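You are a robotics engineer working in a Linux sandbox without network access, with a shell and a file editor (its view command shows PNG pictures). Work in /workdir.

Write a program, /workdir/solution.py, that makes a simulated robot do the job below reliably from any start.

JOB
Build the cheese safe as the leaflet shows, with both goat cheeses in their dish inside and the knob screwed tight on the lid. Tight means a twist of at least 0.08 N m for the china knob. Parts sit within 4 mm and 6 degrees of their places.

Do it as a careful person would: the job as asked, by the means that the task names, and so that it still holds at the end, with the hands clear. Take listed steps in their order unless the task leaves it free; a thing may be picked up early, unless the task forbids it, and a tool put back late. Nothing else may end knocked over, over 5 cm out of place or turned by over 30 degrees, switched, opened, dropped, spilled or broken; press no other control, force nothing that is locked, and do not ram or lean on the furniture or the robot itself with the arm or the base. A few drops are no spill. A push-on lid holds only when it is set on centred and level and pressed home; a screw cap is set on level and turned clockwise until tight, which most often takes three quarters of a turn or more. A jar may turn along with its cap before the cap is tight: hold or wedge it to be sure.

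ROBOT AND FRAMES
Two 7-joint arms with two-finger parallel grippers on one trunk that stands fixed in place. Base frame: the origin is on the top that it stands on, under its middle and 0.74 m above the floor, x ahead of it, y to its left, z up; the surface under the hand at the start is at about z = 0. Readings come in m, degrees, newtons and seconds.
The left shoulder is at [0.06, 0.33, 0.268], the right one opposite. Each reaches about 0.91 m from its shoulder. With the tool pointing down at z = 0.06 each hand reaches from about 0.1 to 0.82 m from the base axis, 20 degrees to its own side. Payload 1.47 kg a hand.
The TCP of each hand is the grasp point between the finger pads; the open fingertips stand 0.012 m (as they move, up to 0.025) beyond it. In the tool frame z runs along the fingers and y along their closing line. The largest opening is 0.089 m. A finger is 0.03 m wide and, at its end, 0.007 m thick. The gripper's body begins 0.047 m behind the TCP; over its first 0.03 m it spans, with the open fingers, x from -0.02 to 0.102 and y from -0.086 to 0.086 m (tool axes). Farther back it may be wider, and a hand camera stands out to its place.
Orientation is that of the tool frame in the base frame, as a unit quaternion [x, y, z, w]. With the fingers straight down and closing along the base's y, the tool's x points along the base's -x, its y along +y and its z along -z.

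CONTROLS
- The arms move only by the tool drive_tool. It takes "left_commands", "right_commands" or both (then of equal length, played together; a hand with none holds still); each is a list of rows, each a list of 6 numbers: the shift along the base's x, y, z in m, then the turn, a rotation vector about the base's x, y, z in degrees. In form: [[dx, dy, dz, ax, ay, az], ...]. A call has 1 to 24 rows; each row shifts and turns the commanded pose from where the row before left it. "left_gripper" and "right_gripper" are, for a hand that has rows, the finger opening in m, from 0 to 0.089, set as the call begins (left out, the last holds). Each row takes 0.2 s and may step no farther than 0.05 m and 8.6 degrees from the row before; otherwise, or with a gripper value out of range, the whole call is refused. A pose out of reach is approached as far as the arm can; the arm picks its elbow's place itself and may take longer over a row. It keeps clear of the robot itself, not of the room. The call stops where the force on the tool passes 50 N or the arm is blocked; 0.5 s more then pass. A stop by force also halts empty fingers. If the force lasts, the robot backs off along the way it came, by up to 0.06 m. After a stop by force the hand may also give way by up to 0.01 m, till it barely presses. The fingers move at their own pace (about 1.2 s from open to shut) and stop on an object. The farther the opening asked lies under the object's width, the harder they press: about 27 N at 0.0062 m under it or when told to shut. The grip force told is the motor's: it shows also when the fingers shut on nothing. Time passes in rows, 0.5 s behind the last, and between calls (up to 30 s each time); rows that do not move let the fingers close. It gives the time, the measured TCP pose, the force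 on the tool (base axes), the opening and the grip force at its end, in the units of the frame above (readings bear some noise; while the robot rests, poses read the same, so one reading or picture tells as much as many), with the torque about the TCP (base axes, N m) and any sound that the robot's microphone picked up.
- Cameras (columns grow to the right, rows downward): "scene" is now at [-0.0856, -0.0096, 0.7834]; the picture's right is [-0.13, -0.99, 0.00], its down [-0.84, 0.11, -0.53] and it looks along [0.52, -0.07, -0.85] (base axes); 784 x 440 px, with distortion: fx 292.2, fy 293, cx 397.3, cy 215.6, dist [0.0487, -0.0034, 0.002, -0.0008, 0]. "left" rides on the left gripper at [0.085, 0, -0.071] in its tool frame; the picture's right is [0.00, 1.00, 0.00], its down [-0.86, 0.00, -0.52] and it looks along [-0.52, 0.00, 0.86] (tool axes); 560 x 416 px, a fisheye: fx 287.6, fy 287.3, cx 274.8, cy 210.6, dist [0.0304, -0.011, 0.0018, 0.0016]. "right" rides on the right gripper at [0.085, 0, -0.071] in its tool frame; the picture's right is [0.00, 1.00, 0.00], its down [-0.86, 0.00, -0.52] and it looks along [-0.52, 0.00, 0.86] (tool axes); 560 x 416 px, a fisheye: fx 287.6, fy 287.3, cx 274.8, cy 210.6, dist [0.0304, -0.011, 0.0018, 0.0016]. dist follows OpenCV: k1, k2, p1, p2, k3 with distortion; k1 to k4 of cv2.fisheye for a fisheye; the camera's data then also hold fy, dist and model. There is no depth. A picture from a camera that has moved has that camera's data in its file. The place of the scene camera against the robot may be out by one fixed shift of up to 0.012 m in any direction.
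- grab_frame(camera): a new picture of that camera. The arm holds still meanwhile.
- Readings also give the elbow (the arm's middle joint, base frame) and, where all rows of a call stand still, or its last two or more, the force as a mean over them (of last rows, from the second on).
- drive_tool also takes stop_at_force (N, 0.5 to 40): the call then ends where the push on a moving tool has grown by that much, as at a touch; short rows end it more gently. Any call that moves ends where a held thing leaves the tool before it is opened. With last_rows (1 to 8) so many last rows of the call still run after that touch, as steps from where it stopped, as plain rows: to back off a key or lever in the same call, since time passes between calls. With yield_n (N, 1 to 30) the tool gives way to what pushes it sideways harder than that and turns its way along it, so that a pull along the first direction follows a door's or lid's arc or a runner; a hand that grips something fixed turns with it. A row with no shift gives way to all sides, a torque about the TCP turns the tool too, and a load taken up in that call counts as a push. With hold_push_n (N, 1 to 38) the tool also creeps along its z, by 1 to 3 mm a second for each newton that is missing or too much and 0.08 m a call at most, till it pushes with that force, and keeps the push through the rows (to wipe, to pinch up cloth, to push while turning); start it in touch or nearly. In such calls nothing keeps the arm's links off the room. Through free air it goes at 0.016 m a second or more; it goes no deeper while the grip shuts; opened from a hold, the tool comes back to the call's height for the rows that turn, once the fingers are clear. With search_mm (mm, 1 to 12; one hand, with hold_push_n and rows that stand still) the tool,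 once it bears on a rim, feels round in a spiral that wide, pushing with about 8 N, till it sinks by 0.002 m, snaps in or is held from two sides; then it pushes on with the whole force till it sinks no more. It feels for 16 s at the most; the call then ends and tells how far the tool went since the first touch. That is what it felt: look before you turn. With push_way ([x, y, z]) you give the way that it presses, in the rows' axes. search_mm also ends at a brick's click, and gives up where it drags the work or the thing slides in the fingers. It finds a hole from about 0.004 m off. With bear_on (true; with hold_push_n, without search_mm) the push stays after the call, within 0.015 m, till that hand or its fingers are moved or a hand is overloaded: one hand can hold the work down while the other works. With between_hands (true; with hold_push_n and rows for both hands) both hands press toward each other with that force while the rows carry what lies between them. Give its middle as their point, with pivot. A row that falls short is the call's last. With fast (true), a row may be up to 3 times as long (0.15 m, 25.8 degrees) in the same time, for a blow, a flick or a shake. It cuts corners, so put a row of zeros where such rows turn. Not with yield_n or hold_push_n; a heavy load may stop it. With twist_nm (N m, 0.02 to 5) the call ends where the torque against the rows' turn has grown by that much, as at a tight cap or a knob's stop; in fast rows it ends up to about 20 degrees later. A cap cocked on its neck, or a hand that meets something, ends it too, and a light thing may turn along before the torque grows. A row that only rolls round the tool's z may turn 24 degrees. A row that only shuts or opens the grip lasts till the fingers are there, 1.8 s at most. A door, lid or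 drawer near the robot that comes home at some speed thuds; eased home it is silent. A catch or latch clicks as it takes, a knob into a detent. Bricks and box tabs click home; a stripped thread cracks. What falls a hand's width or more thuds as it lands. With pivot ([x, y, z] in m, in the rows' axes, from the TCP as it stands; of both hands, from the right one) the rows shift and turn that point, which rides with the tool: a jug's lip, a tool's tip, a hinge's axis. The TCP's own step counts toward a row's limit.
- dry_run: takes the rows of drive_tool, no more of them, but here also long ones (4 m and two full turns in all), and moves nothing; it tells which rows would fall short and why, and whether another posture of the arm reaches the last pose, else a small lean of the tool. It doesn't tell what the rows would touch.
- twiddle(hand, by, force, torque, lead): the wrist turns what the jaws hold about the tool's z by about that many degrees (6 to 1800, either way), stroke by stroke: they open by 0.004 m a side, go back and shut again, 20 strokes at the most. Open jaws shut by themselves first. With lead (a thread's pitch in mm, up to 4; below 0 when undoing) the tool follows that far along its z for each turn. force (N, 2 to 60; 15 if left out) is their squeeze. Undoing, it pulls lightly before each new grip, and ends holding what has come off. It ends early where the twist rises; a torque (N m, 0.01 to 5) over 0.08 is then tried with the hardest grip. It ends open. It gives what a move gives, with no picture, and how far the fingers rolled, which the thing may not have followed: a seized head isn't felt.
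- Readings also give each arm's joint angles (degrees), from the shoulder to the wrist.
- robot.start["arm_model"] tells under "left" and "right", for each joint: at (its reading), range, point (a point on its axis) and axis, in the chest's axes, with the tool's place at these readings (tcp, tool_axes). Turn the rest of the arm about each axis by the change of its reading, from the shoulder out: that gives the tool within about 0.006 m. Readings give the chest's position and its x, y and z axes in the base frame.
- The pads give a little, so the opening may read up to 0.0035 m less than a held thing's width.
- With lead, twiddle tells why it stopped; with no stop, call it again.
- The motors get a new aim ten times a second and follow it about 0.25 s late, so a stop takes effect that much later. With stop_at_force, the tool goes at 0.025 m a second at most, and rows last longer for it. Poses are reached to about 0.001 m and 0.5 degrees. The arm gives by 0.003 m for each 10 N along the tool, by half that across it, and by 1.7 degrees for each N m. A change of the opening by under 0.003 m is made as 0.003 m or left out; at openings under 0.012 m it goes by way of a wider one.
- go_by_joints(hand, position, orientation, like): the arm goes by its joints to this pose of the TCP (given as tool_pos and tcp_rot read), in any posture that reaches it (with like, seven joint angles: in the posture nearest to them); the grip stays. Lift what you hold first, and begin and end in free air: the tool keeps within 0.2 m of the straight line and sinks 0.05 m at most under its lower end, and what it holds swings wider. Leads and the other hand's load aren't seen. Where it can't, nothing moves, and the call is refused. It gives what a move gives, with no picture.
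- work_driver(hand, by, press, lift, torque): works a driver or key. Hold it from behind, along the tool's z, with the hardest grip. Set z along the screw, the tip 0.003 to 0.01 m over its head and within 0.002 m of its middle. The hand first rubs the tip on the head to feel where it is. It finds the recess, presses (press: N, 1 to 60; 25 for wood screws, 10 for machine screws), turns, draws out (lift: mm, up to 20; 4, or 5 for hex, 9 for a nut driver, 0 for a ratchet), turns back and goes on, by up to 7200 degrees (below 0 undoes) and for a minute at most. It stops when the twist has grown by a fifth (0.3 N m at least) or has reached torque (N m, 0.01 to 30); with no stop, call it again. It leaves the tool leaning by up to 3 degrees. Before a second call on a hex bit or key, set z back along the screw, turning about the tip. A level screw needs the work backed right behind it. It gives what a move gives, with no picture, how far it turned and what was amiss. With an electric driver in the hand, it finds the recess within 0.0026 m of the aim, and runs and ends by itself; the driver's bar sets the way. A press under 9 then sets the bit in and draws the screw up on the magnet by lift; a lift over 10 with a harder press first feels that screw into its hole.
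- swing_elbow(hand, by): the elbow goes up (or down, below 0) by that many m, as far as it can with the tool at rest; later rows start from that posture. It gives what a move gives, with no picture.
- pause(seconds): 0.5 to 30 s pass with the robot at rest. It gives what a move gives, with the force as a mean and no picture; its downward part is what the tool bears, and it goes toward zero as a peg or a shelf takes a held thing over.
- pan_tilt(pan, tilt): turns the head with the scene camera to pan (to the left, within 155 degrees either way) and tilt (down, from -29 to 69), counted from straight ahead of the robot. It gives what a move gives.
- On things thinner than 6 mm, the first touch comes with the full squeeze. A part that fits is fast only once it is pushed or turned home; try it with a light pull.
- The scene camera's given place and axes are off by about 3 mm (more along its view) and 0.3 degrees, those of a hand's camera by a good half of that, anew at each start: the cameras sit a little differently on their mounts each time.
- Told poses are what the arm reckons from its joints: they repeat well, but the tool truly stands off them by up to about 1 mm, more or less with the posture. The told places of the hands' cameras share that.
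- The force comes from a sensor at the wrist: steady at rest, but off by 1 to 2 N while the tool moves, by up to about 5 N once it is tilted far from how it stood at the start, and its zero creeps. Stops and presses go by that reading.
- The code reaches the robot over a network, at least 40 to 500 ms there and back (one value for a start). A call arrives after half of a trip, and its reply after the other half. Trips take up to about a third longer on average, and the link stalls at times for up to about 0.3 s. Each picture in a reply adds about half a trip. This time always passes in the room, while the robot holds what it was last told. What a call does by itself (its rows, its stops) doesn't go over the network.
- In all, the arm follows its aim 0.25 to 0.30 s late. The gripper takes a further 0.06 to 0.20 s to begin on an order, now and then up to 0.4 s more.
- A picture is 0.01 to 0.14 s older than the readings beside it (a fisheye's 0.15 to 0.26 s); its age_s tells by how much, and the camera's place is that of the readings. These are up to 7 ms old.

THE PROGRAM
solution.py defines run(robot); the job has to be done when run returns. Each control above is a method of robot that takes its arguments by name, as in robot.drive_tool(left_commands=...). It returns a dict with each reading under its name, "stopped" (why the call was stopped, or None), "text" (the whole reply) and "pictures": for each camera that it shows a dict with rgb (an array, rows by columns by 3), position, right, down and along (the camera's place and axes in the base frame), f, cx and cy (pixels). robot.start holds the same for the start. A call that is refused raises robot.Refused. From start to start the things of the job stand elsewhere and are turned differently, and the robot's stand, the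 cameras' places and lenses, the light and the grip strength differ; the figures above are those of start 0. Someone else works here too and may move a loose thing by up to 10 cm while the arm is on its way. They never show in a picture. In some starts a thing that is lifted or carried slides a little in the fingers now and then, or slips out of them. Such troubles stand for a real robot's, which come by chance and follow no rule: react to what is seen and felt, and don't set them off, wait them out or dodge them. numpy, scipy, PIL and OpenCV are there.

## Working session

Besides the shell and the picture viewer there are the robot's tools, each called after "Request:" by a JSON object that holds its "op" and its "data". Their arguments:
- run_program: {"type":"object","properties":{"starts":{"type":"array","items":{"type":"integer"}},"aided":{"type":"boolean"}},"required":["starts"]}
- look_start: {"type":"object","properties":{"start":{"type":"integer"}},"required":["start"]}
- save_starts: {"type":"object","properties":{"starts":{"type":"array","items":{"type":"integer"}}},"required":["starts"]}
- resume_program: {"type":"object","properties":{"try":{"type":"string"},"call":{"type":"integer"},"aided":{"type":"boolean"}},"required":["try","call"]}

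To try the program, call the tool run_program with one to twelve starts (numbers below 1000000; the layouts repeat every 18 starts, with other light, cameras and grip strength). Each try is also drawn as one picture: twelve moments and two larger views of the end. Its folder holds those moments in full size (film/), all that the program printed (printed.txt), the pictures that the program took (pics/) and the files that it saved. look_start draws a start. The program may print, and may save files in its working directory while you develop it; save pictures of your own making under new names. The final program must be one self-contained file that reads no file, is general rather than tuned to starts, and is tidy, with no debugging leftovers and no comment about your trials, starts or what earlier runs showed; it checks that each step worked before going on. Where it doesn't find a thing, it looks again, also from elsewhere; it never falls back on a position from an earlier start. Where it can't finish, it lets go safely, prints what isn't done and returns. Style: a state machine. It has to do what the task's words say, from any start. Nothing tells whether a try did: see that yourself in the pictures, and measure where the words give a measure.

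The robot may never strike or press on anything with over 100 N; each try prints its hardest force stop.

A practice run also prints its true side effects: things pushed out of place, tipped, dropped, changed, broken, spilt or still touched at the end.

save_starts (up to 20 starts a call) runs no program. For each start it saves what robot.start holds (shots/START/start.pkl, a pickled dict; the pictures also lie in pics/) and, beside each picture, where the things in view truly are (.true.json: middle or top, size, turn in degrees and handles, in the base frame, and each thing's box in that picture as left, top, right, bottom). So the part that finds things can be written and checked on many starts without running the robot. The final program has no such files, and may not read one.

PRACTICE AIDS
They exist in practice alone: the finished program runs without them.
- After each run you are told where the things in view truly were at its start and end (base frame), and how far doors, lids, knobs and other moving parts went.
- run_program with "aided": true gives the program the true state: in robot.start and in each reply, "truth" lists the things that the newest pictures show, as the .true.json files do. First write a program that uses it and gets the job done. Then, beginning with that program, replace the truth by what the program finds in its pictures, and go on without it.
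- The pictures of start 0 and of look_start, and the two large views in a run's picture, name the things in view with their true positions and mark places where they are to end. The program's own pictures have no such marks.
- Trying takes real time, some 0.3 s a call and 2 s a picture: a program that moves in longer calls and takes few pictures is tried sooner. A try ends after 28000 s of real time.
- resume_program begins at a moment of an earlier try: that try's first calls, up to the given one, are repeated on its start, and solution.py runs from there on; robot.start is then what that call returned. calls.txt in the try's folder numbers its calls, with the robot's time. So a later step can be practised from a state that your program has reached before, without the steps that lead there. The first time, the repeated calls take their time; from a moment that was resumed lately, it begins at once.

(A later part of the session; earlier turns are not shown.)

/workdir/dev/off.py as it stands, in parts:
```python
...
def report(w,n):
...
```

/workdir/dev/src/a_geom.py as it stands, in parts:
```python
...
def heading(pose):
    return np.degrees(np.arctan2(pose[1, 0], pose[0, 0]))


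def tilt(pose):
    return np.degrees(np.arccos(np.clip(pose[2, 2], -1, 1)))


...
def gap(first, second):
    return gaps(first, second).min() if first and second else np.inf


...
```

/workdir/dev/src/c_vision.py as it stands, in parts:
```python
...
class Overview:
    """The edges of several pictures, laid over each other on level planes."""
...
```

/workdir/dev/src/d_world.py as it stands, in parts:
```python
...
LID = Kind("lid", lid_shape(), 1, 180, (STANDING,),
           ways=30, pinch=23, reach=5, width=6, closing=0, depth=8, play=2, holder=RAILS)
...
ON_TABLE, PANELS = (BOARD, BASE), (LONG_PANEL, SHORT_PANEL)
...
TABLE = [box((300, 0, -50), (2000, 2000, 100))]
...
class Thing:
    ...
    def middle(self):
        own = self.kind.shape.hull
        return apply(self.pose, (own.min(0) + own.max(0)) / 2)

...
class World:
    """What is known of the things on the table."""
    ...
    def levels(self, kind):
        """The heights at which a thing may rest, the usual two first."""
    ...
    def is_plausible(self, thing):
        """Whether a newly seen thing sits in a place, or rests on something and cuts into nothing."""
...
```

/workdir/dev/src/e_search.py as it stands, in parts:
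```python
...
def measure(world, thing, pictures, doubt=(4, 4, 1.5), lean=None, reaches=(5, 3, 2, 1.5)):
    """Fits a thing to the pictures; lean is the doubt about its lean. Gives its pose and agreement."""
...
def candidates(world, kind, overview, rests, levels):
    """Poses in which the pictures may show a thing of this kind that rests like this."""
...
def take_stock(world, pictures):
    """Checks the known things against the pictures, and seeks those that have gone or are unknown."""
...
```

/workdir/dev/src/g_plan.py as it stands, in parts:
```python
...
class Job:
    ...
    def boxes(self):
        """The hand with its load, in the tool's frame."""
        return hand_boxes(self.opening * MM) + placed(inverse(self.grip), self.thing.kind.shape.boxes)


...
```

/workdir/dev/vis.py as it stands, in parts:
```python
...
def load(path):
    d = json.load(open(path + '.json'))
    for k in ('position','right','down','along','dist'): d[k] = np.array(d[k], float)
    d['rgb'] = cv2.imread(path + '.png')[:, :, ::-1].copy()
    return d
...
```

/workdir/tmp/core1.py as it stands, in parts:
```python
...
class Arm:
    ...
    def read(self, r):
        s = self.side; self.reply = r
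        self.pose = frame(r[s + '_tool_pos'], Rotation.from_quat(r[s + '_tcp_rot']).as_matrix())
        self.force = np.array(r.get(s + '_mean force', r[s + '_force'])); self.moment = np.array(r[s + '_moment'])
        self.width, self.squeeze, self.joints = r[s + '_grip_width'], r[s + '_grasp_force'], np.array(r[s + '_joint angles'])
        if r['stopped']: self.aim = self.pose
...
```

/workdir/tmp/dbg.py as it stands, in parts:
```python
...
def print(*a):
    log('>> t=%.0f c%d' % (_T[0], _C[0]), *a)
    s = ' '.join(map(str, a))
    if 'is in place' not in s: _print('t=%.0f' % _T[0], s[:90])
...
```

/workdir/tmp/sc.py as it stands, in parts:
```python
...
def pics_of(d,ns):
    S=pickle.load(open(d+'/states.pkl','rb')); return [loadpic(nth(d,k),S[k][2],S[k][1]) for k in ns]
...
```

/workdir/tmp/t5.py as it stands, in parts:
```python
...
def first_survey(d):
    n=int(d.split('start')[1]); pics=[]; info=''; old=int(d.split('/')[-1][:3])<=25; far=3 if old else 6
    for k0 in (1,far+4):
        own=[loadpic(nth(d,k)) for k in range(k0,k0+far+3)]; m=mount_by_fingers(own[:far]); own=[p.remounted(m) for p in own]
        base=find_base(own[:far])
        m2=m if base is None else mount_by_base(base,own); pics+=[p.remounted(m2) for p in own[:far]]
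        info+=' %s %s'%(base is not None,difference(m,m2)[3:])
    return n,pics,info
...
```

Request:
{"op": "run_program", "data": {"starts": [69,70,71,72,73,74,82,84], "aided": true}}

```text
start 69: the program ran to its end; ended at 407 s after 235 calls; force stops 0; side effects: none; picture: runs/038_start69/film.png
truly, at the start (base frame, m): cheese safe base middle [0.348, -0.034, 0.013], turned -175.0 degrees; grooved post middle [0.222, 0.337, 0.068], turned -87.0 degrees; grooved post middle [0.225, 0.277, 0.068], turned 3.0 degrees; grooved post middle [0.229, 0.217, 0.068], turned -87.0 degrees; grooved post middle [0.232, 0.157, 0.068], turned 3.0 degrees; long gauze panel middle [0.453, 0.316, 0.057], turned -87.0 degrees; long gauze panel middle [0.353, 0.31, 0.057], turned -87.0 degrees; short gauze panel middle [0.411, 0.183, 0.057], turned -87.0 degrees; short gauze panel middle [0.306, 0.177, 0.057], turned -87.0 degrees; blue stoneware dish middle [0.273, -0.25, 0.018], turned -84.0 degrees; goat cheese middle [0.304, -0.406, 0.027], turned -164.0 degrees; goat cheese middle [0.225, -0.412, 0.027], turned -84.0 degrees; cheese safe lid middle [0.415, -0.298, 0.036], turned -84.0 degrees; china knob middle [0.095, -0.247, 0.016], turned 25.0 degrees; lid board middle [0.337, -0.305, 0.011], turned -84.0 degrees; small red t-shirt middle [0.611, -0.021, 0.032], its own corners (two of the hem, then the upper outer ends) [[0.526, -0.036, 0.002], [0.603, -0.017, 0.001], [0.659, -0.119, 0.001], [0.554, 0.053, 0.001]], the middle of its top edge [0.701, -0.049, 0.002], 21% lying open
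truly, at the end (base frame, m): cheese safe base middle [0.348, -0.034, 0.013], turned -175.0 degrees; grooved post middle [0.222, 0.337, 0.068], turned -87.0 degrees; grooved post middle [0.225, 0.277, 0.068], turned 3.0 degrees; grooved post middle [0.229, 0.217, 0.068], turned -87.0 degrees; grooved post middle [0.232, 0.157, 0.068], turned 3.0 degrees; long gauze panel middle [0.453, 0.316, 0.057], turned -87.0 degrees; long gauze panel middle [0.353, 0.31, 0.057], turned -87.0 degrees; short gauze panel middle [0.411, 0.183, 0.057], turned -87.0 degrees; short gauze panel middle [0.306, 0.177, 0.057], turned -87.0 degrees; blue stoneware dish middle [0.299, -0.236, 0.018], turned -91.0 degrees; goat cheese middle [0.304, -0.406, 0.027], turned -164.0 degrees; goat cheese middle [0.225, -0.412, 0.027], turned -84.0 degrees; cheese safe lid middle [0.415, -0.298, 0.036], turned -84.0 degrees; china knob middle [0.095, -0.247, 0.016], turned 25.0 degrees
t=217 DROP dish 3 of 16 [ 298. -238.  102.]
t=219 CARRY: practice drop
t=297 CHOOSE: neither hand can get at the next part
t=388 CHOOSE: neither hand can get at the next part
t=407 Not done: dish not in place, cheese not in place, cheese not in place, post not in place,

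start 70: the program ran to its end; ended at 2080 s after 1370 calls; force stops 0; side effects: none; picture: runs/038_start70/film.png
truly, at the start (base frame, m): cheese safe base middle [0.318, -0.066, 0.013], turned -91.0 degrees; grooved post middle [0.228, 0.291, 0.068], turned -89.0 degrees; grooved post middle [0.23, 0.231, 0.068], turned 1.0 degrees; grooved post middle [0.231, 0.171, 0.068], turned -89.0 degrees; grooved post middle [0.232, 0.111, 0.068], turned 1.0 degrees; long gauze panel middle [0.459, 0.261, 0.057], turned -89.0 degrees; long gauze panel middle [0.359, 0.259, 0.057], turned -89.0 degrees; short gauze panel middle [0.412, 0.13, 0.057], turned -89.0 degrees; short gauze panel middle [0.307, 0.128, 0.057], turned -89.0 degrees; blue stoneware dish middle [0.294, -0.292, 0.018], turned -90.0 degrees; goat cheese middle [0.297, -0.406, 0.027], turned -90.0 degrees; goat cheese middle [0.2, -0.467, 0.027], turned 85.0 degrees; cheese safe lid middle [0.43, -0.355, 0.036], turned -90.0 degrees; china knob middle [0.121, -0.218, 0.016], turned -101.0 degrees; lid board middle [0.352, -0.354, 0.011], turned -90.0 degrees; panel board middle [0.345, 0.204, 0.015], turned -89.0 degrees
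truly, at the end (base frame, m): cheese safe base middle [0.318, -0.066, 0.013], turned -91.0 degrees; grooved post middle [0.261, -0.14, 0.064], turned 89.0 degrees; grooved post middle [0.264, 0.01, 0.064], turned -91.0 degrees; long gauze panel middle [0.262, -0.064, 0.073], turned -91.0 degrees; short gauze panel middle [0.316, -0.141, 0.073], turned -1.0 degrees; blue stoneware dish middle [0.317, -0.065, 0.029], turned -91.0 degrees; cheese safe lid middle [0.318, -0.065, 0.128], turned -91.0 degrees; china knob middle [0.169, -0.163, 0.013], turned -66.0 degrees
t=308 DROP cheese 11 of 36 [ 336. -419.  108.]
t=310 CARRY: practice drop
t=584 DROP post 1 of 21 [237. 170. 202.]
t=586 CARRY: practice drop
t=760 The post is set down.
t=804 The post is set down.
t=1134 DROP long panel 1 of 21 [458. 261. 167.]
t=1136 CARRY: practice drop
t=1518 DROP short panel 16 of 21 [359. -65. 269.]
t=1520 CARRY: practice drop
t=1701 The short panel is set down.
t=1859 APPROACH: the knob is not where it was
t=1934 CHOOSE: neither hand can get at the next part
t=2070 CHOOSE: neither hand can get at the next part
t=2070 Not done: knob not in place, knob not screwed tight

start 71: the program ran to its end; ended at 1931 s after 1158 calls; force stops 0; side effects: none; picture: runs/038_start71/film.png
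truly, at the start (base frame, m): cheese safe base middle [0.375, -0.084, 0.013], turned -106.0 degrees; grooved post middle [0.275, 0.29, 0.068], turned -90.0 degrees; grooved post middle [0.275, 0.23, 0.068], turned 0.0 degrees; grooved post middle [0.275, 0.17, 0.068], turned -90.0 degrees; grooved post middle [0.275, 0.11, 0.068], turned 0.0 degrees; long gauze panel middle [0.505, 0.255, 0.057], turned -90.0 degrees; long gauze panel middle [0.405, 0.255, 0.057], turned -90.0 degrees; short gauze panel middle [0.455, 0.125, 0.057], turned -90.0 degrees; short gauze panel middle [0.35, 0.125, 0.057], turned -90.0 degrees; blue stoneware dish middle [0.35, -0.296, 0.018], turned 88.0 degrees; goat cheese middle [0.352, -0.473, 0.027], turned 95.0 degrees; goat cheese middle [0.19, -0.45, 0.017], turned -60.0 degrees; cheese safe lid middle [0.468, -0.36, 0.036], turned -90.0 degrees; china knob middle [0.199, -0.306, 0.016], turned 177.0 degrees; panel board middle [0.39, 0.2, 0.015], turned -90.0 degrees; lid board middle [0.39, -0.36, 0.011], turned -90.0 degrees
truly, at the end (base frame, m): cheese safe base middle [0.375, -0.084, 0.013], turned -106.0 degrees; grooved post middle [0.448, -0.027, 0.064], turned 164.0 degrees; grooved post middle [0.392, 0.139, 0.02], turned 5.0 degrees; grooved post middle [0.342, 0.003, 0.064], turned -106.0 degrees; grooved post middle [0.301, -0.141, 0.064], turned -16.0 degrees; long gauze panel middle [0.505, 0.255, 0.057], turned -90.0 degrees; long gauze panel middle [0.405, 0.255, 0.057], turned -90.0 degrees; short gauze panel middle [0.455, 0.125, 0.057], turned -90.0 degrees; short gauze panel middle [0.35, 0.125, 0.057], turned -90.0 degrees; blue stoneware dish middle [0.374, -0.084, 0.029], turned 74.0 degrees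; goat cheese middle [0.365, -0.11, 0.047], turned 169.0 degrees; goat cheese middle [0.38, -0.057, 0.047], turned 17.0 degrees; cheese safe lid middle [0.468, -0.363, 0.036], turned -93.0 degrees; china knob middle [0.199, -0.306, 0.016], turned 177.0 degrees
t=214 APPROACH: the hand touched something on its way to the dish
t=336 APPROACH: the hand touched something on its way to the dish
t=457 APPROACH: the hand touched something on its way to the dish
t=581 APPROACH: the hand touched something on its way to the dish
t=704 APPROACH: the hand touched something on its way to the dish
t=945 DROP cheese 0 of 32 [ 186. -446.   98.]
t=948 CARRY: practice drop
t=1096 GRASP: stopped in row 8 (right hand): the held thing left the tool; the commanded pose is 
t=1535 DROP post 12 of 30 [379.  91. 241.]
t=1537 CARRY: practice drop
t=1734 CHOOSE: neither hand can get at the next part
t=1822 CHOOSE: neither hand can get at the next part
t=1907 CHOOSE: neither hand can get at the next part
t=1931 Not done: post not in place, long panel not in place, long panel not in place, short panel

start 72: the program ran to its end; ended at 3701 s after 2081 calls; force stops 0; side effects: none; picture: runs/038_start72/film.png
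truly, at the start (base frame, m): cheese safe base middle [0.351, -0.125, 0.013], turned -97.0 degrees; grooved post middle [0.275, 0.24, 0.068], turned -90.0 degrees; grooved post middle [0.275, 0.18, 0.068], turned 0.0 degrees; grooved post middle [0.275, 0.12, 0.068], turned -90.0 degrees; grooved post middle [0.275, 0.06, 0.068], turned 0.0 degrees; long gauze panel middle [0.505, 0.205, 0.057], turned -90.0 degrees; long gauze panel middle [0.405, 0.205, 0.057], turned -90.0 degrees; short gauze panel middle [0.455, 0.075, 0.057], turned -90.0 degrees; short gauze panel middle [0.35, 0.075, 0.057], turned -90.0 degrees; blue stoneware dish middle [0.317, -0.327, 0.018], turned -75.0 degrees; goat cheese middle [0.328, -0.451, 0.027], turned -88.0 degrees; goat cheese middle [0.268, -0.519, 0.027], turned -15.0 degrees; cheese safe lid middle [0.459, -0.394, 0.036], turned -88.0 degrees; china knob middle [0.227, -0.325, 0.026], turned 65.0 degrees; panel board middle [0.39, 0.15, 0.015], turned -90.0 degrees; lid board middle [0.381, -0.397, 0.011], turned -88.0 degrees
truly, at the end (base frame, m): cheese safe base middle [0.351, -0.125, 0.013], turned -97.0 degrees; grooved post middle [0.275, 0.24, 0.068], turned -90.0 degrees; grooved post middle [0.275, 0.18, 0.068], turned 0.0 degrees; grooved post middle [0.275, 0.12, 0.068], turned -90.0 degrees; grooved post middle [0.275, 0.06, 0.068], turned 0.0 degrees; long gauze panel middle [0.505, 0.205, 0.057], turned -90.0 degrees; long gauze panel middle [0.405, 0.205, 0.057], turned -90.0 degrees; short gauze panel middle [0.455, 0.075, 0.057], turned -90.0 degrees; short gauze panel middle [0.35, 0.075, 0.057], turned -90.0 degrees; blue stoneware dish middle [0.352, -0.125, 0.029], turned 83.0 degrees;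 goat cheese middle [0.349, -0.153, 0.047], turned -23.0 degrees; goat cheese middle [0.332, -0.498, 0.031], turned 14.0 degrees; cheese safe lid middle [0.459, -0.394, 0.036], turned -88.0 degrees; china knob middle [0.227, -0.325, 0.026], turned 65.0 degrees; lid board middle [0.381, -0.397, 0.011], turned -88.0 degrees
t=289 CARRY: stopped in row 9 (right hand): the held thing left the tool; the commanded pose is 
t=437 DROP cheese 1 of 18 [ 336. -436.  116.]
t=439 CARRY: practice drop
t=625 APPROACH: the cheese is not where it was
t=756 APPROACH: the cheese is not where it was
t=882 APPROACH: the cheese is not where it was
t=1010 APPROACH: the cheese is not where it was
t=1141 APPROACH: the cheese is not where it was
t=1270 APPROACH: the cheese is not where it was
t=1398 APPROACH: the cheese is not where it was
t=1529 APPROACH: the cheese is not where it was
t=1654 APPROACH: the cheese is not where it was
t=1782 APPROACH: the cheese is not where it was
t=1910 APPROACH: the cheese is not where it was
t=2035 APPROACH: the cheese is not where it was
t=2166 APPROACH: the cheese is not where it was
t=2296 APPROACH: the cheese is not where it was
t=2423 APPROACH: the cheese is not where it was
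t=2551 APPROACH: the cheese is not where it was
t=2682 APPROACH: the cheese is not where it was
t=2809 APPROACH: the cheese is not where it was
t=2942 APPROACH: the cheese is not where it was
t=3072 APPROACH: the cheese is not where it was
t=3199 APPROACH: the cheese is not where it was
t=3326 APPROACH: the cheese is not where it was
t=3448 APPROACH: the cheese is not where it was
t=3567 APPROACH: the cheese is not where it was
t=3686 APPROACH: the cheese is not where it was
t=3701 TIME CAP

start 73: the program ran to its end; ended at 2354 s after 1537 calls; force stops 0; side effects: none; picture: runs/038_start73/film.png
truly, at the start (base frame, m): cheese safe base middle [0.359, -0.045, 0.013], turned -8.0 degrees; grooved post middle [0.225, 0.335, 0.068], turned -88.0 degrees; grooved post middle [0.227, 0.275, 0.068], turned 2.0 degrees; grooved post middle [0.229, 0.215, 0.068], turned -88.0 degrees; grooved post middle [0.231, 0.155, 0.068], turned 2.0 degrees; long gauze panel middle [0.456, 0.308, 0.057], turned -88.0 degrees; long gauze panel middle [0.356, 0.305, 0.057], turned -88.0 degrees; short gauze panel middle [0.41, 0.177, 0.057], turned -88.0 degrees; short gauze panel middle [0.305, 0.173, 0.057], turned -88.0 degrees; blue stoneware dish middle [0.239, -0.226, 0.018], turned -23.0 degrees; goat cheese middle [0.256, -0.382, 0.027], turned -73.0 degrees; goat cheese middle [0.164, -0.382, 0.021], turned -14.0 degrees; cheese safe lid middle [0.418, -0.31, 0.036], turned -90.0 degrees; china knob middle [0.074, -0.163, 0.016], turned 126.0 degrees; lid board middle [0.34, -0.31, 0.011], turned -90.0 degrees; cheese safe leaflet middle [0.627, -0.409, 0.133], turned -89.0 degrees
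truly, at the end (base frame, m): cheese safe base middle [0.359, -0.045, 0.013], turned -8.0 degrees; grooved post middle [0.426, -0.109, 0.064], turned 82.0 degrees; grooved post middle [0.277, -0.089, 0.064], turned -8.0 degrees; grooved post middle [0.291, 0.02, 0.064], turned -8.0 degrees; long gauze panel middle [0.35, -0.099, 0.073], turned 172.0 degrees; short gauze panel middle [0.284, -0.036, 0.073], turned -98.0 degrees; blue stoneware dish middle [0.358, -0.044, 0.029], turned -8.0 degrees; cheese safe lid middle [0.357, -0.044, 0.128], turned -8.0 degrees; china knob middle [0.02, -0.234, 0.013], turned 72.0 degrees
t=390 DROP post 1 of 23 [240. 154. 203.]
t=392 CARRY: practice drop
t=538 The post is set down.
t=591 The post is set down.
t=878 CARRY: stopped in row 7 (left hand): the held thing left the tool; the commanded pose is n
t=1047 The post is set down.
t=1126 The post is set down.
t=1297 DROP long panel 5 of 27 [466. 249. 199.]
t=1299 CARRY: practice drop
t=1481 The long panel is set down.
t=1691 DROP short panel 9 of 16 [438.  67. 251.]
t=1692 CARRY: practice drop
t=1877 The short panel is set down.
t=2071 GRASP: stopped in row 7 (left hand): the held thing left the tool; the commanded pose is n
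t=2184 CHOOSE: neither hand can get at the next part
t=2326 CHOOSE: neither hand can get at the next part
t=2326 Not done: knob not in place, knob not screwed tight

start 74: the program ran to its end; ended at 285 s after 155 calls; force stops 0; side effects: none; picture: runs/038_start74/film.png
truly, at the start (base frame, m): cheese safe base middle [0.391, 0.002, 0.013], turned 0.0 degrees; grooved post middle [0.275, 0.39, 0.068], turned -90.0 degrees; grooved post middle [0.275, 0.33, 0.068], turned 0.0 degrees; grooved post middle [0.275, 0.27, 0.068], turned -90.0 degrees; grooved post middle [0.275, 0.21, 0.068], turned 0.0 degrees; long gauze panel middle [0.505, 0.355, 0.057], turned -90.0 degrees; long gauze panel middle [0.405, 0.355, 0.057], turned -90.0 degrees; short gauze panel middle [0.455, 0.225, 0.057], turned -90.0 degrees; short gauze panel middle [0.35, 0.225, 0.057], turned -90.0 degrees; blue stoneware dish middle [0.332, -0.198, 0.018], turned -90.0 degrees; goat cheese middle [0.346, -0.303, 0.027], turned 127.0 degrees; goat cheese middle [0.242, -0.38, 0.027], turned 88.0 degrees; cheese safe lid middle [0.468, -0.26, 0.036], turned -90.0 degrees; china knob middle [0.133, -0.191, 0.016], turned 114.0 degrees; panel board middle [0.39, 0.3, 0.015], turned -90.0 degrees; lid board middle [0.39, -0.26, 0.011], turned -90.0 degrees
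truly, at the end (base frame, m): cheese safe base middle [0.391, 0.002, 0.013], turned 0.0 degrees; grooved post middle [0.275, 0.39, 0.068], turned -90.0 degrees; grooved post middle [0.275, 0.33, 0.068], turned 0.0 degrees; grooved post middle [0.275, 0.27, 0.068], turned -90.0 degrees; grooved post middle [0.275, 0.21, 0.068], turned 0.0 degrees; long gauze panel middle [0.505, 0.355, 0.057], turned -90.0 degrees; long gauze panel middle [0.405, 0.355, 0.057], turned -90.0 degrees; short gauze panel middle [0.455, 0.225, 0.057], turned -90.0 degrees; short gauze panel middle [0.35, 0.225, 0.057], turned -90.0 degrees; blue stoneware dish middle [0.332, -0.198, 0.018], turned -90.0 degrees; goat cheese middle [0.346, -0.303, 0.027], turned 127.0 degrees; goat cheese middle [0.242, -0.38, 0.027], turned 88.0 degrees; cheese safe lid middle [0.468, -0.26, 0.036], turned -90.0 degrees; china knob middle [0.133, -0.191, 0.016], turned 114.0 degrees
t=137 SURVEY: the lid is not in sight
t=241 SURVEY: the lid is not in sight
t=285 Not done: dish not in place, cheese not in place, cheese not in place, post not in place,

start 82: the program ran to its end; ended at 1113 s after 713 calls; force stops 0; side effects: none; picture: runs/038_start82/film.png
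truly, at the start (base frame, m): cheese safe base middle [0.449, -0.095, 0.013], turned 103.0 degrees; grooved post middle [0.275, 0.29, 0.068], turned -90.0 degrees; grooved post middle [0.275, 0.23, 0.068], turned 0.0 degrees; grooved post middle [0.275, 0.17, 0.068], turned -90.0 degrees; grooved post middle [0.275, 0.11, 0.068], turned 0.0 degrees; long gauze panel middle [0.505, 0.255, 0.057], turned -90.0 degrees; long gauze panel middle [0.405, 0.255, 0.057], turned -90.0 degrees; short gauze panel middle [0.455, 0.125, 0.057], turned -90.0 degrees; short gauze panel middle [0.35, 0.125, 0.057], turned -90.0 degrees; blue stoneware dish middle [0.323, -0.299, 0.018], turned -89.0 degrees; goat cheese middle [0.328, -0.413, 0.027], turned -89.0 degrees; goat cheese middle [0.27, -0.396, 0.027], turned -90.0 degrees; cheese safe lid middle [0.46, -0.36, 0.036], turned -89.0 degrees; china knob middle [0.247, -0.182, 0.016], turned -22.0 degrees; panel board middle [0.39, 0.2, 0.015], turned -90.0 degrees; lid board middle [0.382, -0.361, 0.011], turned -89.0 degrees
truly, at the end (base frame, m): cheese safe base middle [0.449, -0.096, 0.013], turned 103.0 degrees; grooved post middle [0.486, -0.01, 0.064], turned -167.0 degrees; grooved post middle [0.379, -0.035, 0.064], turned -77.0 degrees; grooved post middle [0.391, 0.15, 0.02], turned 13.0 degrees; grooved post middle [0.412, -0.181, 0.064], turned 13.0 degrees; long gauze panel middle [0.505, 0.255, 0.057], turned -90.0 degrees; long gauze panel middle [0.405, 0.255, 0.057], turned -90.0 degrees; short gauze panel middle [0.455, 0.125, 0.057], turned -90.0 degrees; short gauze panel middle [0.35, 0.125, 0.057], turned -90.0 degrees; blue stoneware dish middle [0.449, -0.096, 0.029], turned -77.0 degrees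; goat cheese middle [0.455, -0.125, 0.047], turned -68.0 degrees; goat cheese middle [0.444, -0.071, 0.047], turned 13.0 degrees; cheese safe lid middle [0.46, -0.36, 0.036], turned -89.0 degrees; china knob middle [0.247, -0.182, 0.016], turned -22.0 degrees
t=217 DROP dish 0 of 14 [ 323. -303.  108.]
t=220 CARRY: practice drop
t=660 DROP post 11 of 20 [391.  83. 240.]
t=662 CARRY: practice drop
t=928 CHOOSE: neither hand can get at the next part
t=1010 CHOOSE: neither hand can get at the next part
t=1089 CHOOSE: neither hand can get at the next part
t=1113 Not done: post not in place, long panel not in place, long panel not in place, short panel

start 84: the program ran to its end; ended at 1018 s after 645 calls; force stops 0; side effects: none; picture: runs/038_start84/film.png
truly, at the start (base frame, m): cheese safe base middle [0.318, -0.019, 0.013], turned -162.0 degrees; grooved post middle [0.227, 0.331, 0.068], turned -88.0 degrees; grooved post middle [0.23, 0.271, 0.068], turned 2.0 degrees; grooved post middle [0.232, 0.211, 0.068], turned -88.0 degrees; grooved post middle [0.235, 0.151, 0.068], turned 2.0 degrees; long gauze panel middle [0.459, 0.306, 0.057], turned -88.0 degrees; long gauze panel middle [0.359, 0.302, 0.057], turned -88.0 degrees; short gauze panel middle [0.414, 0.174, 0.057], turned -88.0 degrees; short gauze panel middle [0.309, 0.17, 0.057], turned -88.0 degrees; blue stoneware dish middle [0.255, -0.297, 0.018], turned -10.0 degrees; goat cheese middle [0.301, -0.468, 0.022], turned 6.0 degrees; goat cheese middle [0.175, -0.413, 0.024], turned 111.0 degrees; cheese safe lid middle [0.417, -0.3, 0.036], turned -89.0 degrees; china knob middle [0.072, -0.22, 0.016], turned 53.0 degrees; panel board middle [0.346, 0.246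, 0.015], turned -88.0 degrees; small red t-shirt middle [0.611, -0.021, 0.032], its own corners (two of the hem, then the upper outer ends) [[0.526, -0.036, 0.002], [0.603, -0.017, 0.001], [0.659, -0.119, 0.001], [0.554, 0.053, 0.001]], the middle of its top edge [0.701, -0.049, 0.002], 21% lying open
truly, at the end (base frame, m): cheese safe base middle [0.318, -0.018, 0.013], turned -162.0 degrees; grooved post middle [0.373, 0.057, 0.064], turned -162.0 degrees; grooved post middle [0.264, -0.094, 0.064], turned 18.0 degrees; grooved post middle [0.338, 0.201, 0.02], turned 10.0 degrees; grooved post middle [0.23, 0.011, 0.064], turned -72.0 degrees; long gauze panel middle [0.459, 0.306, 0.057], turned -88.0 degrees; long gauze panel middle [0.359, 0.302, 0.057], turned -88.0 degrees; short gauze panel middle [0.414, 0.174, 0.057], turned -88.0 degrees; short gauze panel middle [0.309, 0.17, 0.057], turned -88.0 degrees; blue stoneware dish middle [0.319, -0.019, 0.029], turned 18.0 degrees; goat cheese middle [0.294, -0.027, 0.047], turned 165.0 degrees; goat cheese middle [0.347, -0.009, 0.047], turned -146.0 degrees; cheese safe lid middle [0.417, -0.3, 0.036], turned -90.0 degrees; china knob middle [0.072, -0.22, 0.016], turned 53.0 degrees
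t=319 DROP cheese 18 of 39 [ 374. -310.  123.]
t=321 CARRY: practice drop
t=603 DROP post 12 of 20 [338. 142. 240.]
t=605 CARRY: practice drop
t=842 CHOOSE: neither hand can get at the next part
t=920 CHOOSE: neither hand can get at the next part
t=995 CHOOSE: neither hand can get at the next part
t=1018 Not done: post not in place, long panel not in place, long panel not in place, short panel
```

```bash
cd /workdir
cat runs/038_start74/log.txt | cut -c1-900; ls runs/038_start74/ runs/038_start74/pics | head -70
```

```text
PLAN [('post', (0,)), ('long panel', (1,)), ('short panel', (1,)), ('lid', (0,))]
CAL right True [-0.6 -0.3 -4.5 -0.2  0.  -0.1] [-0.23, 0.01, -0.11]
CAL left True [ 0.1 -1.  -3.8 -0.1  0.2 -0.1] [-0.08, 0.16, -0.1]
>> t=137 c92 SURVEY: the lid is not in sight
>> t=241 c148 SURVEY: the lid is not in sight
>> t=285 c155 Not done: dish not in place, cheese not in place, cheese not in place, post not in place, post not in place, post not in place, post not in place, long panel not in place, long panel not in place, short panel not in place, short panel not in place, lid not in place, knob not in place, knob not screwed tight
runs/038_start74/:
calls.txt
film
film.png
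log.txt
pics
printed.txt
solution.py
states.pkl
truth.pkl

runs/038_start74/pics:
000_left.json
000_left.png
000_right.json
000_right.png
000_scene.json
000_scene.png
002_right.json
002_right.png
004_left.json
004_left.png
018_right.json
018_right.png
023_right.json
023_right.png
028_right.json
028_right.png
032_right.json
032_right.png
037_right.json
037_right.png
042_right.json
042_right.png
047_right.json
047_right.png
052_right.json
052_right.png
058_right.json
058_right.png
072_left.json
072_left.png
077_left.json
077_left.png
082_left.json
082_left.png
086_left.json
086_left.png
091_left.json
091_left.png
096_left.json
096_left.png
101_left.json
101_left.png
105_left.json
105_left.png
111_left.json
111_left.png
117_left.json
117_left.png
122_left.json
122_left.png
126_left.json
126_left.png
130_left.json
130_left.png
135_left.json
135_left.png
139_left.json
139_left.png
```

```bash
cd /workdir; cat tmp/sc.py; cat tmp/nth.py; cat dev/mont.py; cat tmp/t5.py
```

```text
# scenes of later surveys: scene(run, look) -> (world before that survey, pictures, truth)
exec(open('dev/off.py').read()); sys.path.insert(0,'tmp'); from nth import nth
import re
K={k.name:k for k in KINDS}
def survey_looks(d): return sorted(int(re.findall(r'world(\d+)',f)[0]) for f in glob.glob(d+'/world*.pkl'))
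def pics_of(d,ns):
    S=pickle.load(open(d+'/states.pkl','rb')); return [loadpic(nth(d,k),S[k][2],S[k][1]) for k in ns]
def scene(d,n):
    S=pickle.load(open(d+'/states.pkl','rb')); W=pickle.load(open(d+'/world%d.pkl'%n,'rb'))
    w=World(); w.things=[Thing(K[a],p,pl) for a,p,pl in S[n][3]]
    if len(W)>2:
        w.leaflet,w.far_side=W[2:4]
        for t in w.all(BOARD): t.holders=min(((apart(t.pose,p)[0],h) for (a,p,_),h in zip(W[1],W[4]) if a=='board'),key=lambda e:e[0])[1]
    else: w.fence()
    T={}
    if os.path.exists(d+'/truth.pkl'):
        for k,v in pickle.load(open(d+'/truth.pkl','rb')).items():
            if n-12<k<=n:
                for t in v:
                    if 'centre' in t and t['name'] in NAMES: T[(t['name'],tuple(t['centre']))]=t
    return w,pics_of(d,range(n-11,n+1)),list(T.values())
def err(th,T):
    ts=[t for t in T if NAMES[t['name']] is th.kind]
    if not ts: return '?'
    t=min(ts,key=lambda t:np.linalg.norm(th.middle()-t['centre']))
    return 'e%.1f t%d/%d'%(np.linalg.norm(th.middle()-t['centre'])*1000,min(tilt(th.pose),180-tilt(th.pose)) if th.kind.flip is not None else tilt(th.pose),min(t['tilt'],180-t['tilt']) if th.kind.flip is not None else t['tilt'])
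import glob,sys,os,pickle
def nth(d,n):
    fs=[f for f in glob.glob(d+'/pics/*.png') if 'scene' not in f and '/000_' not in f]
    fs.sort(key=lambda f:int(os.path.basename(f).split('_')[0]))
    if os.path.exists(d+'/states.pkl'): return fs[len(fs)-max(pickle.load(open(d+'/states.pkl','rb')))+n-1]
    return fs[2:][n-1]
if __name__=='__main__': print(' '.join(nth(sys.argv[1],int(n)) for n in sys.argv[2:]))
import sys, cv2, numpy as np
# mont.py out cols scale rot files...
out, cols, sc, rot = sys.argv[1], int(sys.argv[2]), float(sys.argv[3]), int(sys.argv[4])
ims=[]
for f in sys.argv[5:]:
    im=cv2.imread(f)
    if rot: im=cv2.rotate(im,cv2.ROTATE_180)
    im=cv2.resize(im,None,fx=sc,fy=sc,interpolation=cv2.INTER_CUBIC if sc>=1 else cv2.INTER_AREA)
    cv2.putText(im,f.split('/')[-1][:-4],(5,15),0,0.5,(0,255,255),1)
    ims.append(im)
h=max(i.shape[0] for i in ims); w=max(i.shape[1] for i in ims)
ims=[cv2.copyMakeBorder(i,0,h-i.shape[0],0,w-i.shape[1],0) for i in ims]
while len(ims)%cols: ims.append(ims[0]*0)
cv2.imwrite(out,np.vstack([np.hstack(ims[i:i+cols]) for i in range(0,len(ims),cols)]))
exec(open('dev/off.py').read()); sys.path.insert(0,'tmp'); from nth import nth
def first_survey(d):
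    n=int(d.split('start')[1]); pics=[]; info=''; old=int(d.split('/')[-1][:3])<=25; far=3 if old else 6
    for k0 in (1,far+4):
        own=[loadpic(nth(d,k)) for k in range(k0,k0+far+3)]; m=mount_by_fingers(own[:far]); own=[p.remounted(m) for p in own]
        base=find_base(own[:far])
        m2=m if base is None else mount_by_base(base,own); pics+=[p.remounted(m2) for p in own[:far]]
        info+=' %s %s'%(base is not None,difference(m,m2)[3:])
    return n,pics,info
_settle=settle
def settle(w,t,p): t.score=_settle(w,t,p); return t.score
if __name__=='__main__':
  part=int(sys.argv[1]); ds=sorted(sum((glob.glob('runs/%s_*'%r) for r in sys.argv[2].split(',')),[]))
  for d in ds[part::2]:
    t=time.time(); n,pics,info=first_survey(d); w=World(); take_stock(w,pics); first=report(w,n)
    again=min((measure(w,th,pics,(4,4,0))[1] or 1,th.kind.name[:5]) for th in w.things)
    false=[]
    if len(sys.argv)>3:
      ov=Overview(pics)
      for k in KINDS[2:]:
        w2=w.without(None); k.count+=1; seek(w2,k,pics,candidates(w2,k,ov,k.rests if k.period else k.rests[:1],w.levels(k)),0.01); k.count-=1
        false.append(int(100*w2.things[-1].score) if len(w2.things)>len(w.things) else 0)
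    print(n,first,'| again %.2f %s'%again,'false',false,'%.0fs'%(time.time()-t),info,flush=True)
```

```bash
cd /workdir; cat dev/off.py; python dev/mont.py tmp/m.png 3 0.8 1 $(python tmp/nth.py runs/038_start74 1 2 3 4 5 6)
```

```text
# offline helpers: exec'd after the src modules
import glob, json, time, os, sys, pickle
for f in sorted(glob.glob('/workdir/dev/src/*.py')): exec(compile(open(f).read(), f, 'exec'))
np.set_printoptions(suppress=True, linewidth=200, precision=2)
MOUNT0 = frame((0.085, 0, -0.0702), Rotation.from_matrix(np.array([[0, 1, 0], [-.856, 0, -.517], [-.517, 0, .856]]).T).as_matrix())
def loadpic(path, opening=0.0888, mount=None):
    d = json.load(open(path[:-4] + '.json')); d['rgb'] = cv2.imread(path)[:, :, ::-1]
    pose = frame(d['position'], Rotation.from_matrix(np.array([d['right'], d['down'], d['along']]).T).as_matrix())
    return Picture(d, pose @ inverse(MOUNT0), MOUNT0 if mount is None else mount, opening)
def surveys():
    for d in sorted(glob.glob('/workdir/runs/010_*') + glob.glob('/workdir/runs/015_*')):
        n = int(d.split('start')[1]); files = [f for f in sorted(glob.glob(d + '/pics/*.png')) if 'scene' not in f and '/000_' not in f]
        yield n, files
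def truth(n):
    out = {}
    for f in glob.glob('/workdir/shots/%d/pics/*.true.json' % (n % 18)):
        for t in json.load(open(f))['things']:
            if 'centre' in t: out[(t['name'], tuple(t['centre']))] = t
    return list(out.values())
def overlay(pic, items, k=2, blinds=(), mask=True):
    im = np.clip(pic.rgb[:, :, ::-1], 0, 255).astype(np.uint8)
    if mask: im = np.where(pic.clear[..., None] > 0, im, im // 2 + np.uint8([60, 0, 60]))
    im = cv2.resize(im, None, fx=k, fy=k, interpolation=cv2.INTER_CUBIC)
    for shape, pose in items:
        p, t = pic.edges(shape, pose, blinds)
        for q in pic.project(apply(pose, p)): cv2.circle(im, tuple(np.round(((q + .5) * k - .5) * 16).astype(int)), 12, (0, 255, 0), -1, cv2.LINE_AA, 4)
    return im
NAMES={'goat cheese':CHEESE,'china knob':KNOB,'cheese safe base':BASE,'cheese safe lid':LID,'blue stoneware dish':DISH,'grooved post':POST,'long gauze panel':LONG_PANEL,'short gauze panel':SHORT_PANEL}
def report(w,n):
    T=truth(n); out=[]
    for k in KINDS:
        s=k.name[:5]+':'
        if len(w.all(k))<k.count: s+=' MISSING'
        for th in w.all(k):
            ts=[t for t in T if NAMES.get(t['name']) is k]
            s+=' %d'%(getattr(th,'score',0)*100)
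            if ts:
                t=min(ts,key=lambda t:np.linalg.norm(th.middle()-t['centre'])); e=np.linalg.norm(th.middle()-t['centre'])*1000
                dy=(heading(th.pose)-t['yaw']+k.period/2)%k.period-k.period/2 if k.period else 0
                if e>2.5: s+='(e%d)'%e
                if abs(dy)>3: s+='(y%d)'%dy
                if t['tilt'] or tilt(th.pose)>1: s+='(t%d/%d)'%(tilt(th.pose),t['tilt'])
        out.append(s)
    return ' '.join(out)
class FakeArm:
    mount=MOUNT0
def replay(d):
    """first survey of a run: returns world with the base, and the 6 calibrated survey pictures"""
    files=[f for f in sorted(glob.glob(d+'/pics/*.png')) if 'scene' not in f and '/000_' not in f][2:]
    pics=[loadpic(f) for f in files[:12]]; w=World(); arms={}
    for side,ps in (('right',pics[:6]),('left',pics[6:])):
        take_stock(w,ps[:3],(BASE,)); arms[side]=FakeArm(); calibrate(arms[side],w,ps)
    return w,pics[:3]+pics[6:9],pics,arms
```

View /workdir/tmp/m.png

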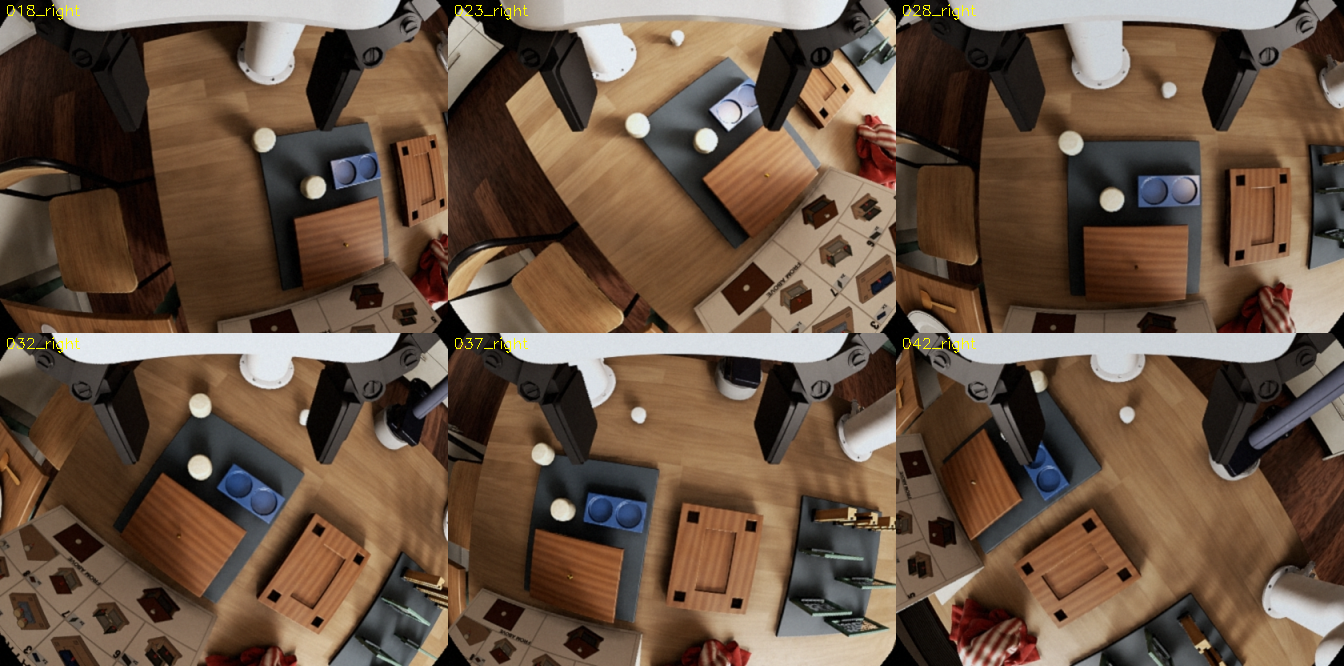

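```bash
cd /workdir; cat > tmp/u1.py <<'E'
exec(open('tmp/t5.py').read().split("if __name__")[0])
d='runs/038_start74'
n,pics,info=first_survey(d); print(info)
w=World(); take_stock(w,pics); print(report(w,n))
for t in w.things: print(t.kind.name,t.middle()*1000,heading(t.pose))
w2=World(); w2.things=[t for t in w.things if t.kind in ON_TABLE]
ov=Overview(pics)
ps=candidates(w2,LID,ov,LID.rests[:1],w2.levels(LID)[:2])
for p in ps:
    q,s=measure(w2,Thing(LID,p),pics); th=Thing(LID,q); print(p[:3,3]*1000,heading(p),'->',q[:3,3]*1000,heading(q),s,w2.is_plausible(th),gap(th.boxes(),w2.boxes()+TABLE))
E
python tmp/u1.py
```

```text
 True [-0.25  0.03 -0.11] True [-0.05  0.14 -0.1 ]
board: 55 36 base: 52 lid: 52 dish: 44 long : 52 51 short: 49 47 post: 62 57 54 53 chees: 60 58 knob: 48
board [388.11 299.55   5.  ] 0.016496678596185324
board [ 389.94 -260.63    5.  ] -0.41095293202386535
base [389.86   1.81  13.  ] 0.195372891118145
lid [ 469.   -260.56   36.  ] 90.0641569391045
dish [ 331.95 -198.73   18.  ] 90.76158277030252
long panel [403.65 354.8   57.5 ] 89.9509544251538
long panel [503.41 354.42  57.5 ] 89.69902384044727
short panel [453.45 224.91  57.5 ] 89.9564626840889
short panel [348.9  225.01  57.5 ] 90.14492566774194
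post [273.64 389.75  67.5 ] -91.26616150382081
post [273.71 330.14  67.5 ] -0.6761805413327849
post [274.02 210.43  67.5 ] -1.3013115629233059
post [273.97 270.32  67.5 ] -91.36211422080108
cheese [ 346.76 -303.77   27.  ] -9.758568971294507e-10
cheese [ 242.83 -380.61   27.  ] 1.893888414248342e-10
knob [ 132.35 -191.03   15.5 ] -3.595135966754188e-10
[ 468. -260.   22.] 89.03225806451613 -> [ 469.26 -260.4    20.82] 89.9498703049235 0.5059460273496021 True 0.010816864679132225
[388.  -2.  22.] 0.0 -> [388.34  -1.98  19.42] 0.3484101972884026 0.29010544147422557 False -0.0065814244682316034
[ 484. -258.   22.] 92.90322580645162 -> [ 483.67 -260.26   20.77] 90.52062873787106 0.24286074067564362 True 0.010767665991495725
[388. -20.  22.] 0.0 -> [387.81 -18.89  25.35] 0.9359253781216339 0.21350436581624838 True -0.0006459246437061535
[ 438. -260.   22.] 92.90322580645162 -> [ 435.44 -260.53   20.97] 90.59172459097982 0.2258057797819378 True 0.010970104103448758
[354.  -4.  22.] 0.0 -> [355.34  -1.96  17.72] 0.07491451832819884 0.1641170111948854 False -0.00828125894937253
[ 316. -232.   22.] 89.03225806451613 -> [ 318.96 -230.85   23.13] 90.58924672641604 0.18793597618155222 True 0.01313127405890049
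[ 468. -278.   22.] 87.09677419354838 -> [ 469.48 -275.22   19.72] 89.9398460433266 0.1768216100968144 True 0.009715184738850982
[ 500. -262.   22.] 87.09677419354838 -> [ 498.8  -260.89   20.85] 88.25253084059668 0.18169424882463736 True 0.01085029473353352
[ 474. -262.   10.] 90.96774193548387 -> [ 469.36 -260.36   20.45] 89.94742347842408 0.5032524763140712 True 0.010449325589852808
[ 490. -260.   10.] 92.90322580645162 -> [ 484.52 -259.88   19.14] 91.13414338226448 0.22805247171931908 True 0.00914241625609117
[332. 350.  10.] 0.0 -> [332.3  352.9    0.64] -0.2882980022073613 0.23410396258972782 False -0.008635719377685458
[ 472. -288.   10.] 87.09677419354838 -> [ 470.57 -282.82   12.58] 89.23594483344408 0.15482664096699036 True 0.002579688584601435
[442. 236.  10.] 0.0 -> [443.38 239.52   1.68] 0.041576521413306866 0.3025806305564426 False -0.00831771159507761
[ 316. -294.   10.] 89.03225806451613 -> [ 317.5  -295.26   11.21] 89.79667669895727 0.12058011302805355 True 0.0012080486955811055
```

```bash
cd /workdir; cat > tmp/u1.py <<'E'
exec(open('tmp/sc.py').read())
d='runs/038_start74'
S=pickle.load(open(d+'/states.pkl','rb'))
print([(k,S[k][0]) for k in S])
for a,p,pl in S[30][3]: print(a,p[:3,3]*1000,heading(p),tilt(p))
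pics=pics_of(d,range(19,31))
w=World(); take_stock(w,pics); print(report(w,74))
E
python tmp/u1.py
```

```text
[(1, 'right'), (2, 'right'), (3, 'right'), (4, 'right'), (5, 'right'), (6, 'right'), (7, 'right'), (8, 'right'), (9, 'right'), (10, 'left'), (11, 'left'), (12, 'left'), (13, 'left'), (14, 'left'), (15, 'left'), (16, 'left'), (17, 'left'), (18, 'left'), (19, 'left'), (20, 'left'), (21, 'left'), (22, 'left'), (23, 'left'), (24, 'left'), (25, 'right'), (26, 'right'), (27, 'right'), (28, 'right'), (29, 'right'), (30, 'right')]
board [388.11 299.56   0.  ] 0.006233091062496082 8.537736462515939e-07
board [389.27 289.99  -6.19] -179.99464982899758 0.0
base [389.85   1.8   -0.  ] 0.19408872166774696 0.0
long panel [403.67 354.8   10.  ] 89.94236371831853 0.0
long panel [503.45 354.38  10.  ] 89.71655731863305 0.0
short panel [453.47 224.87  10.  ] 89.95290785028841 0.0
short panel [348.9  224.99  10.  ] 90.1037592924466 0.0
post [273.66 389.75  10.  ] -91.16746689958455 0.0
post [273.76 330.18  10.  ] -0.8156742966091203 0.0
post [274.01 210.46  10.  ] -1.2582680780009152 0.0
post [274.   270.34  10.  ] -91.4344662191294 0.0
knob [ 132.32 -191.02   -0.  ] -3.0571347695355327e-10 0.0
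cheese [ 225.05 -380.46   22.28] 2.0725697325942356 77.19101509363136
cheese [ 332.55 -168.69   -0.  ] -9.652125530693294e-10 0.0
board: 0 0 base: 0 lid: 0 dish: 0 long : 0 0 short: 0 0 post: 0 0 0 0 chees: 0 0 knob: 0
```

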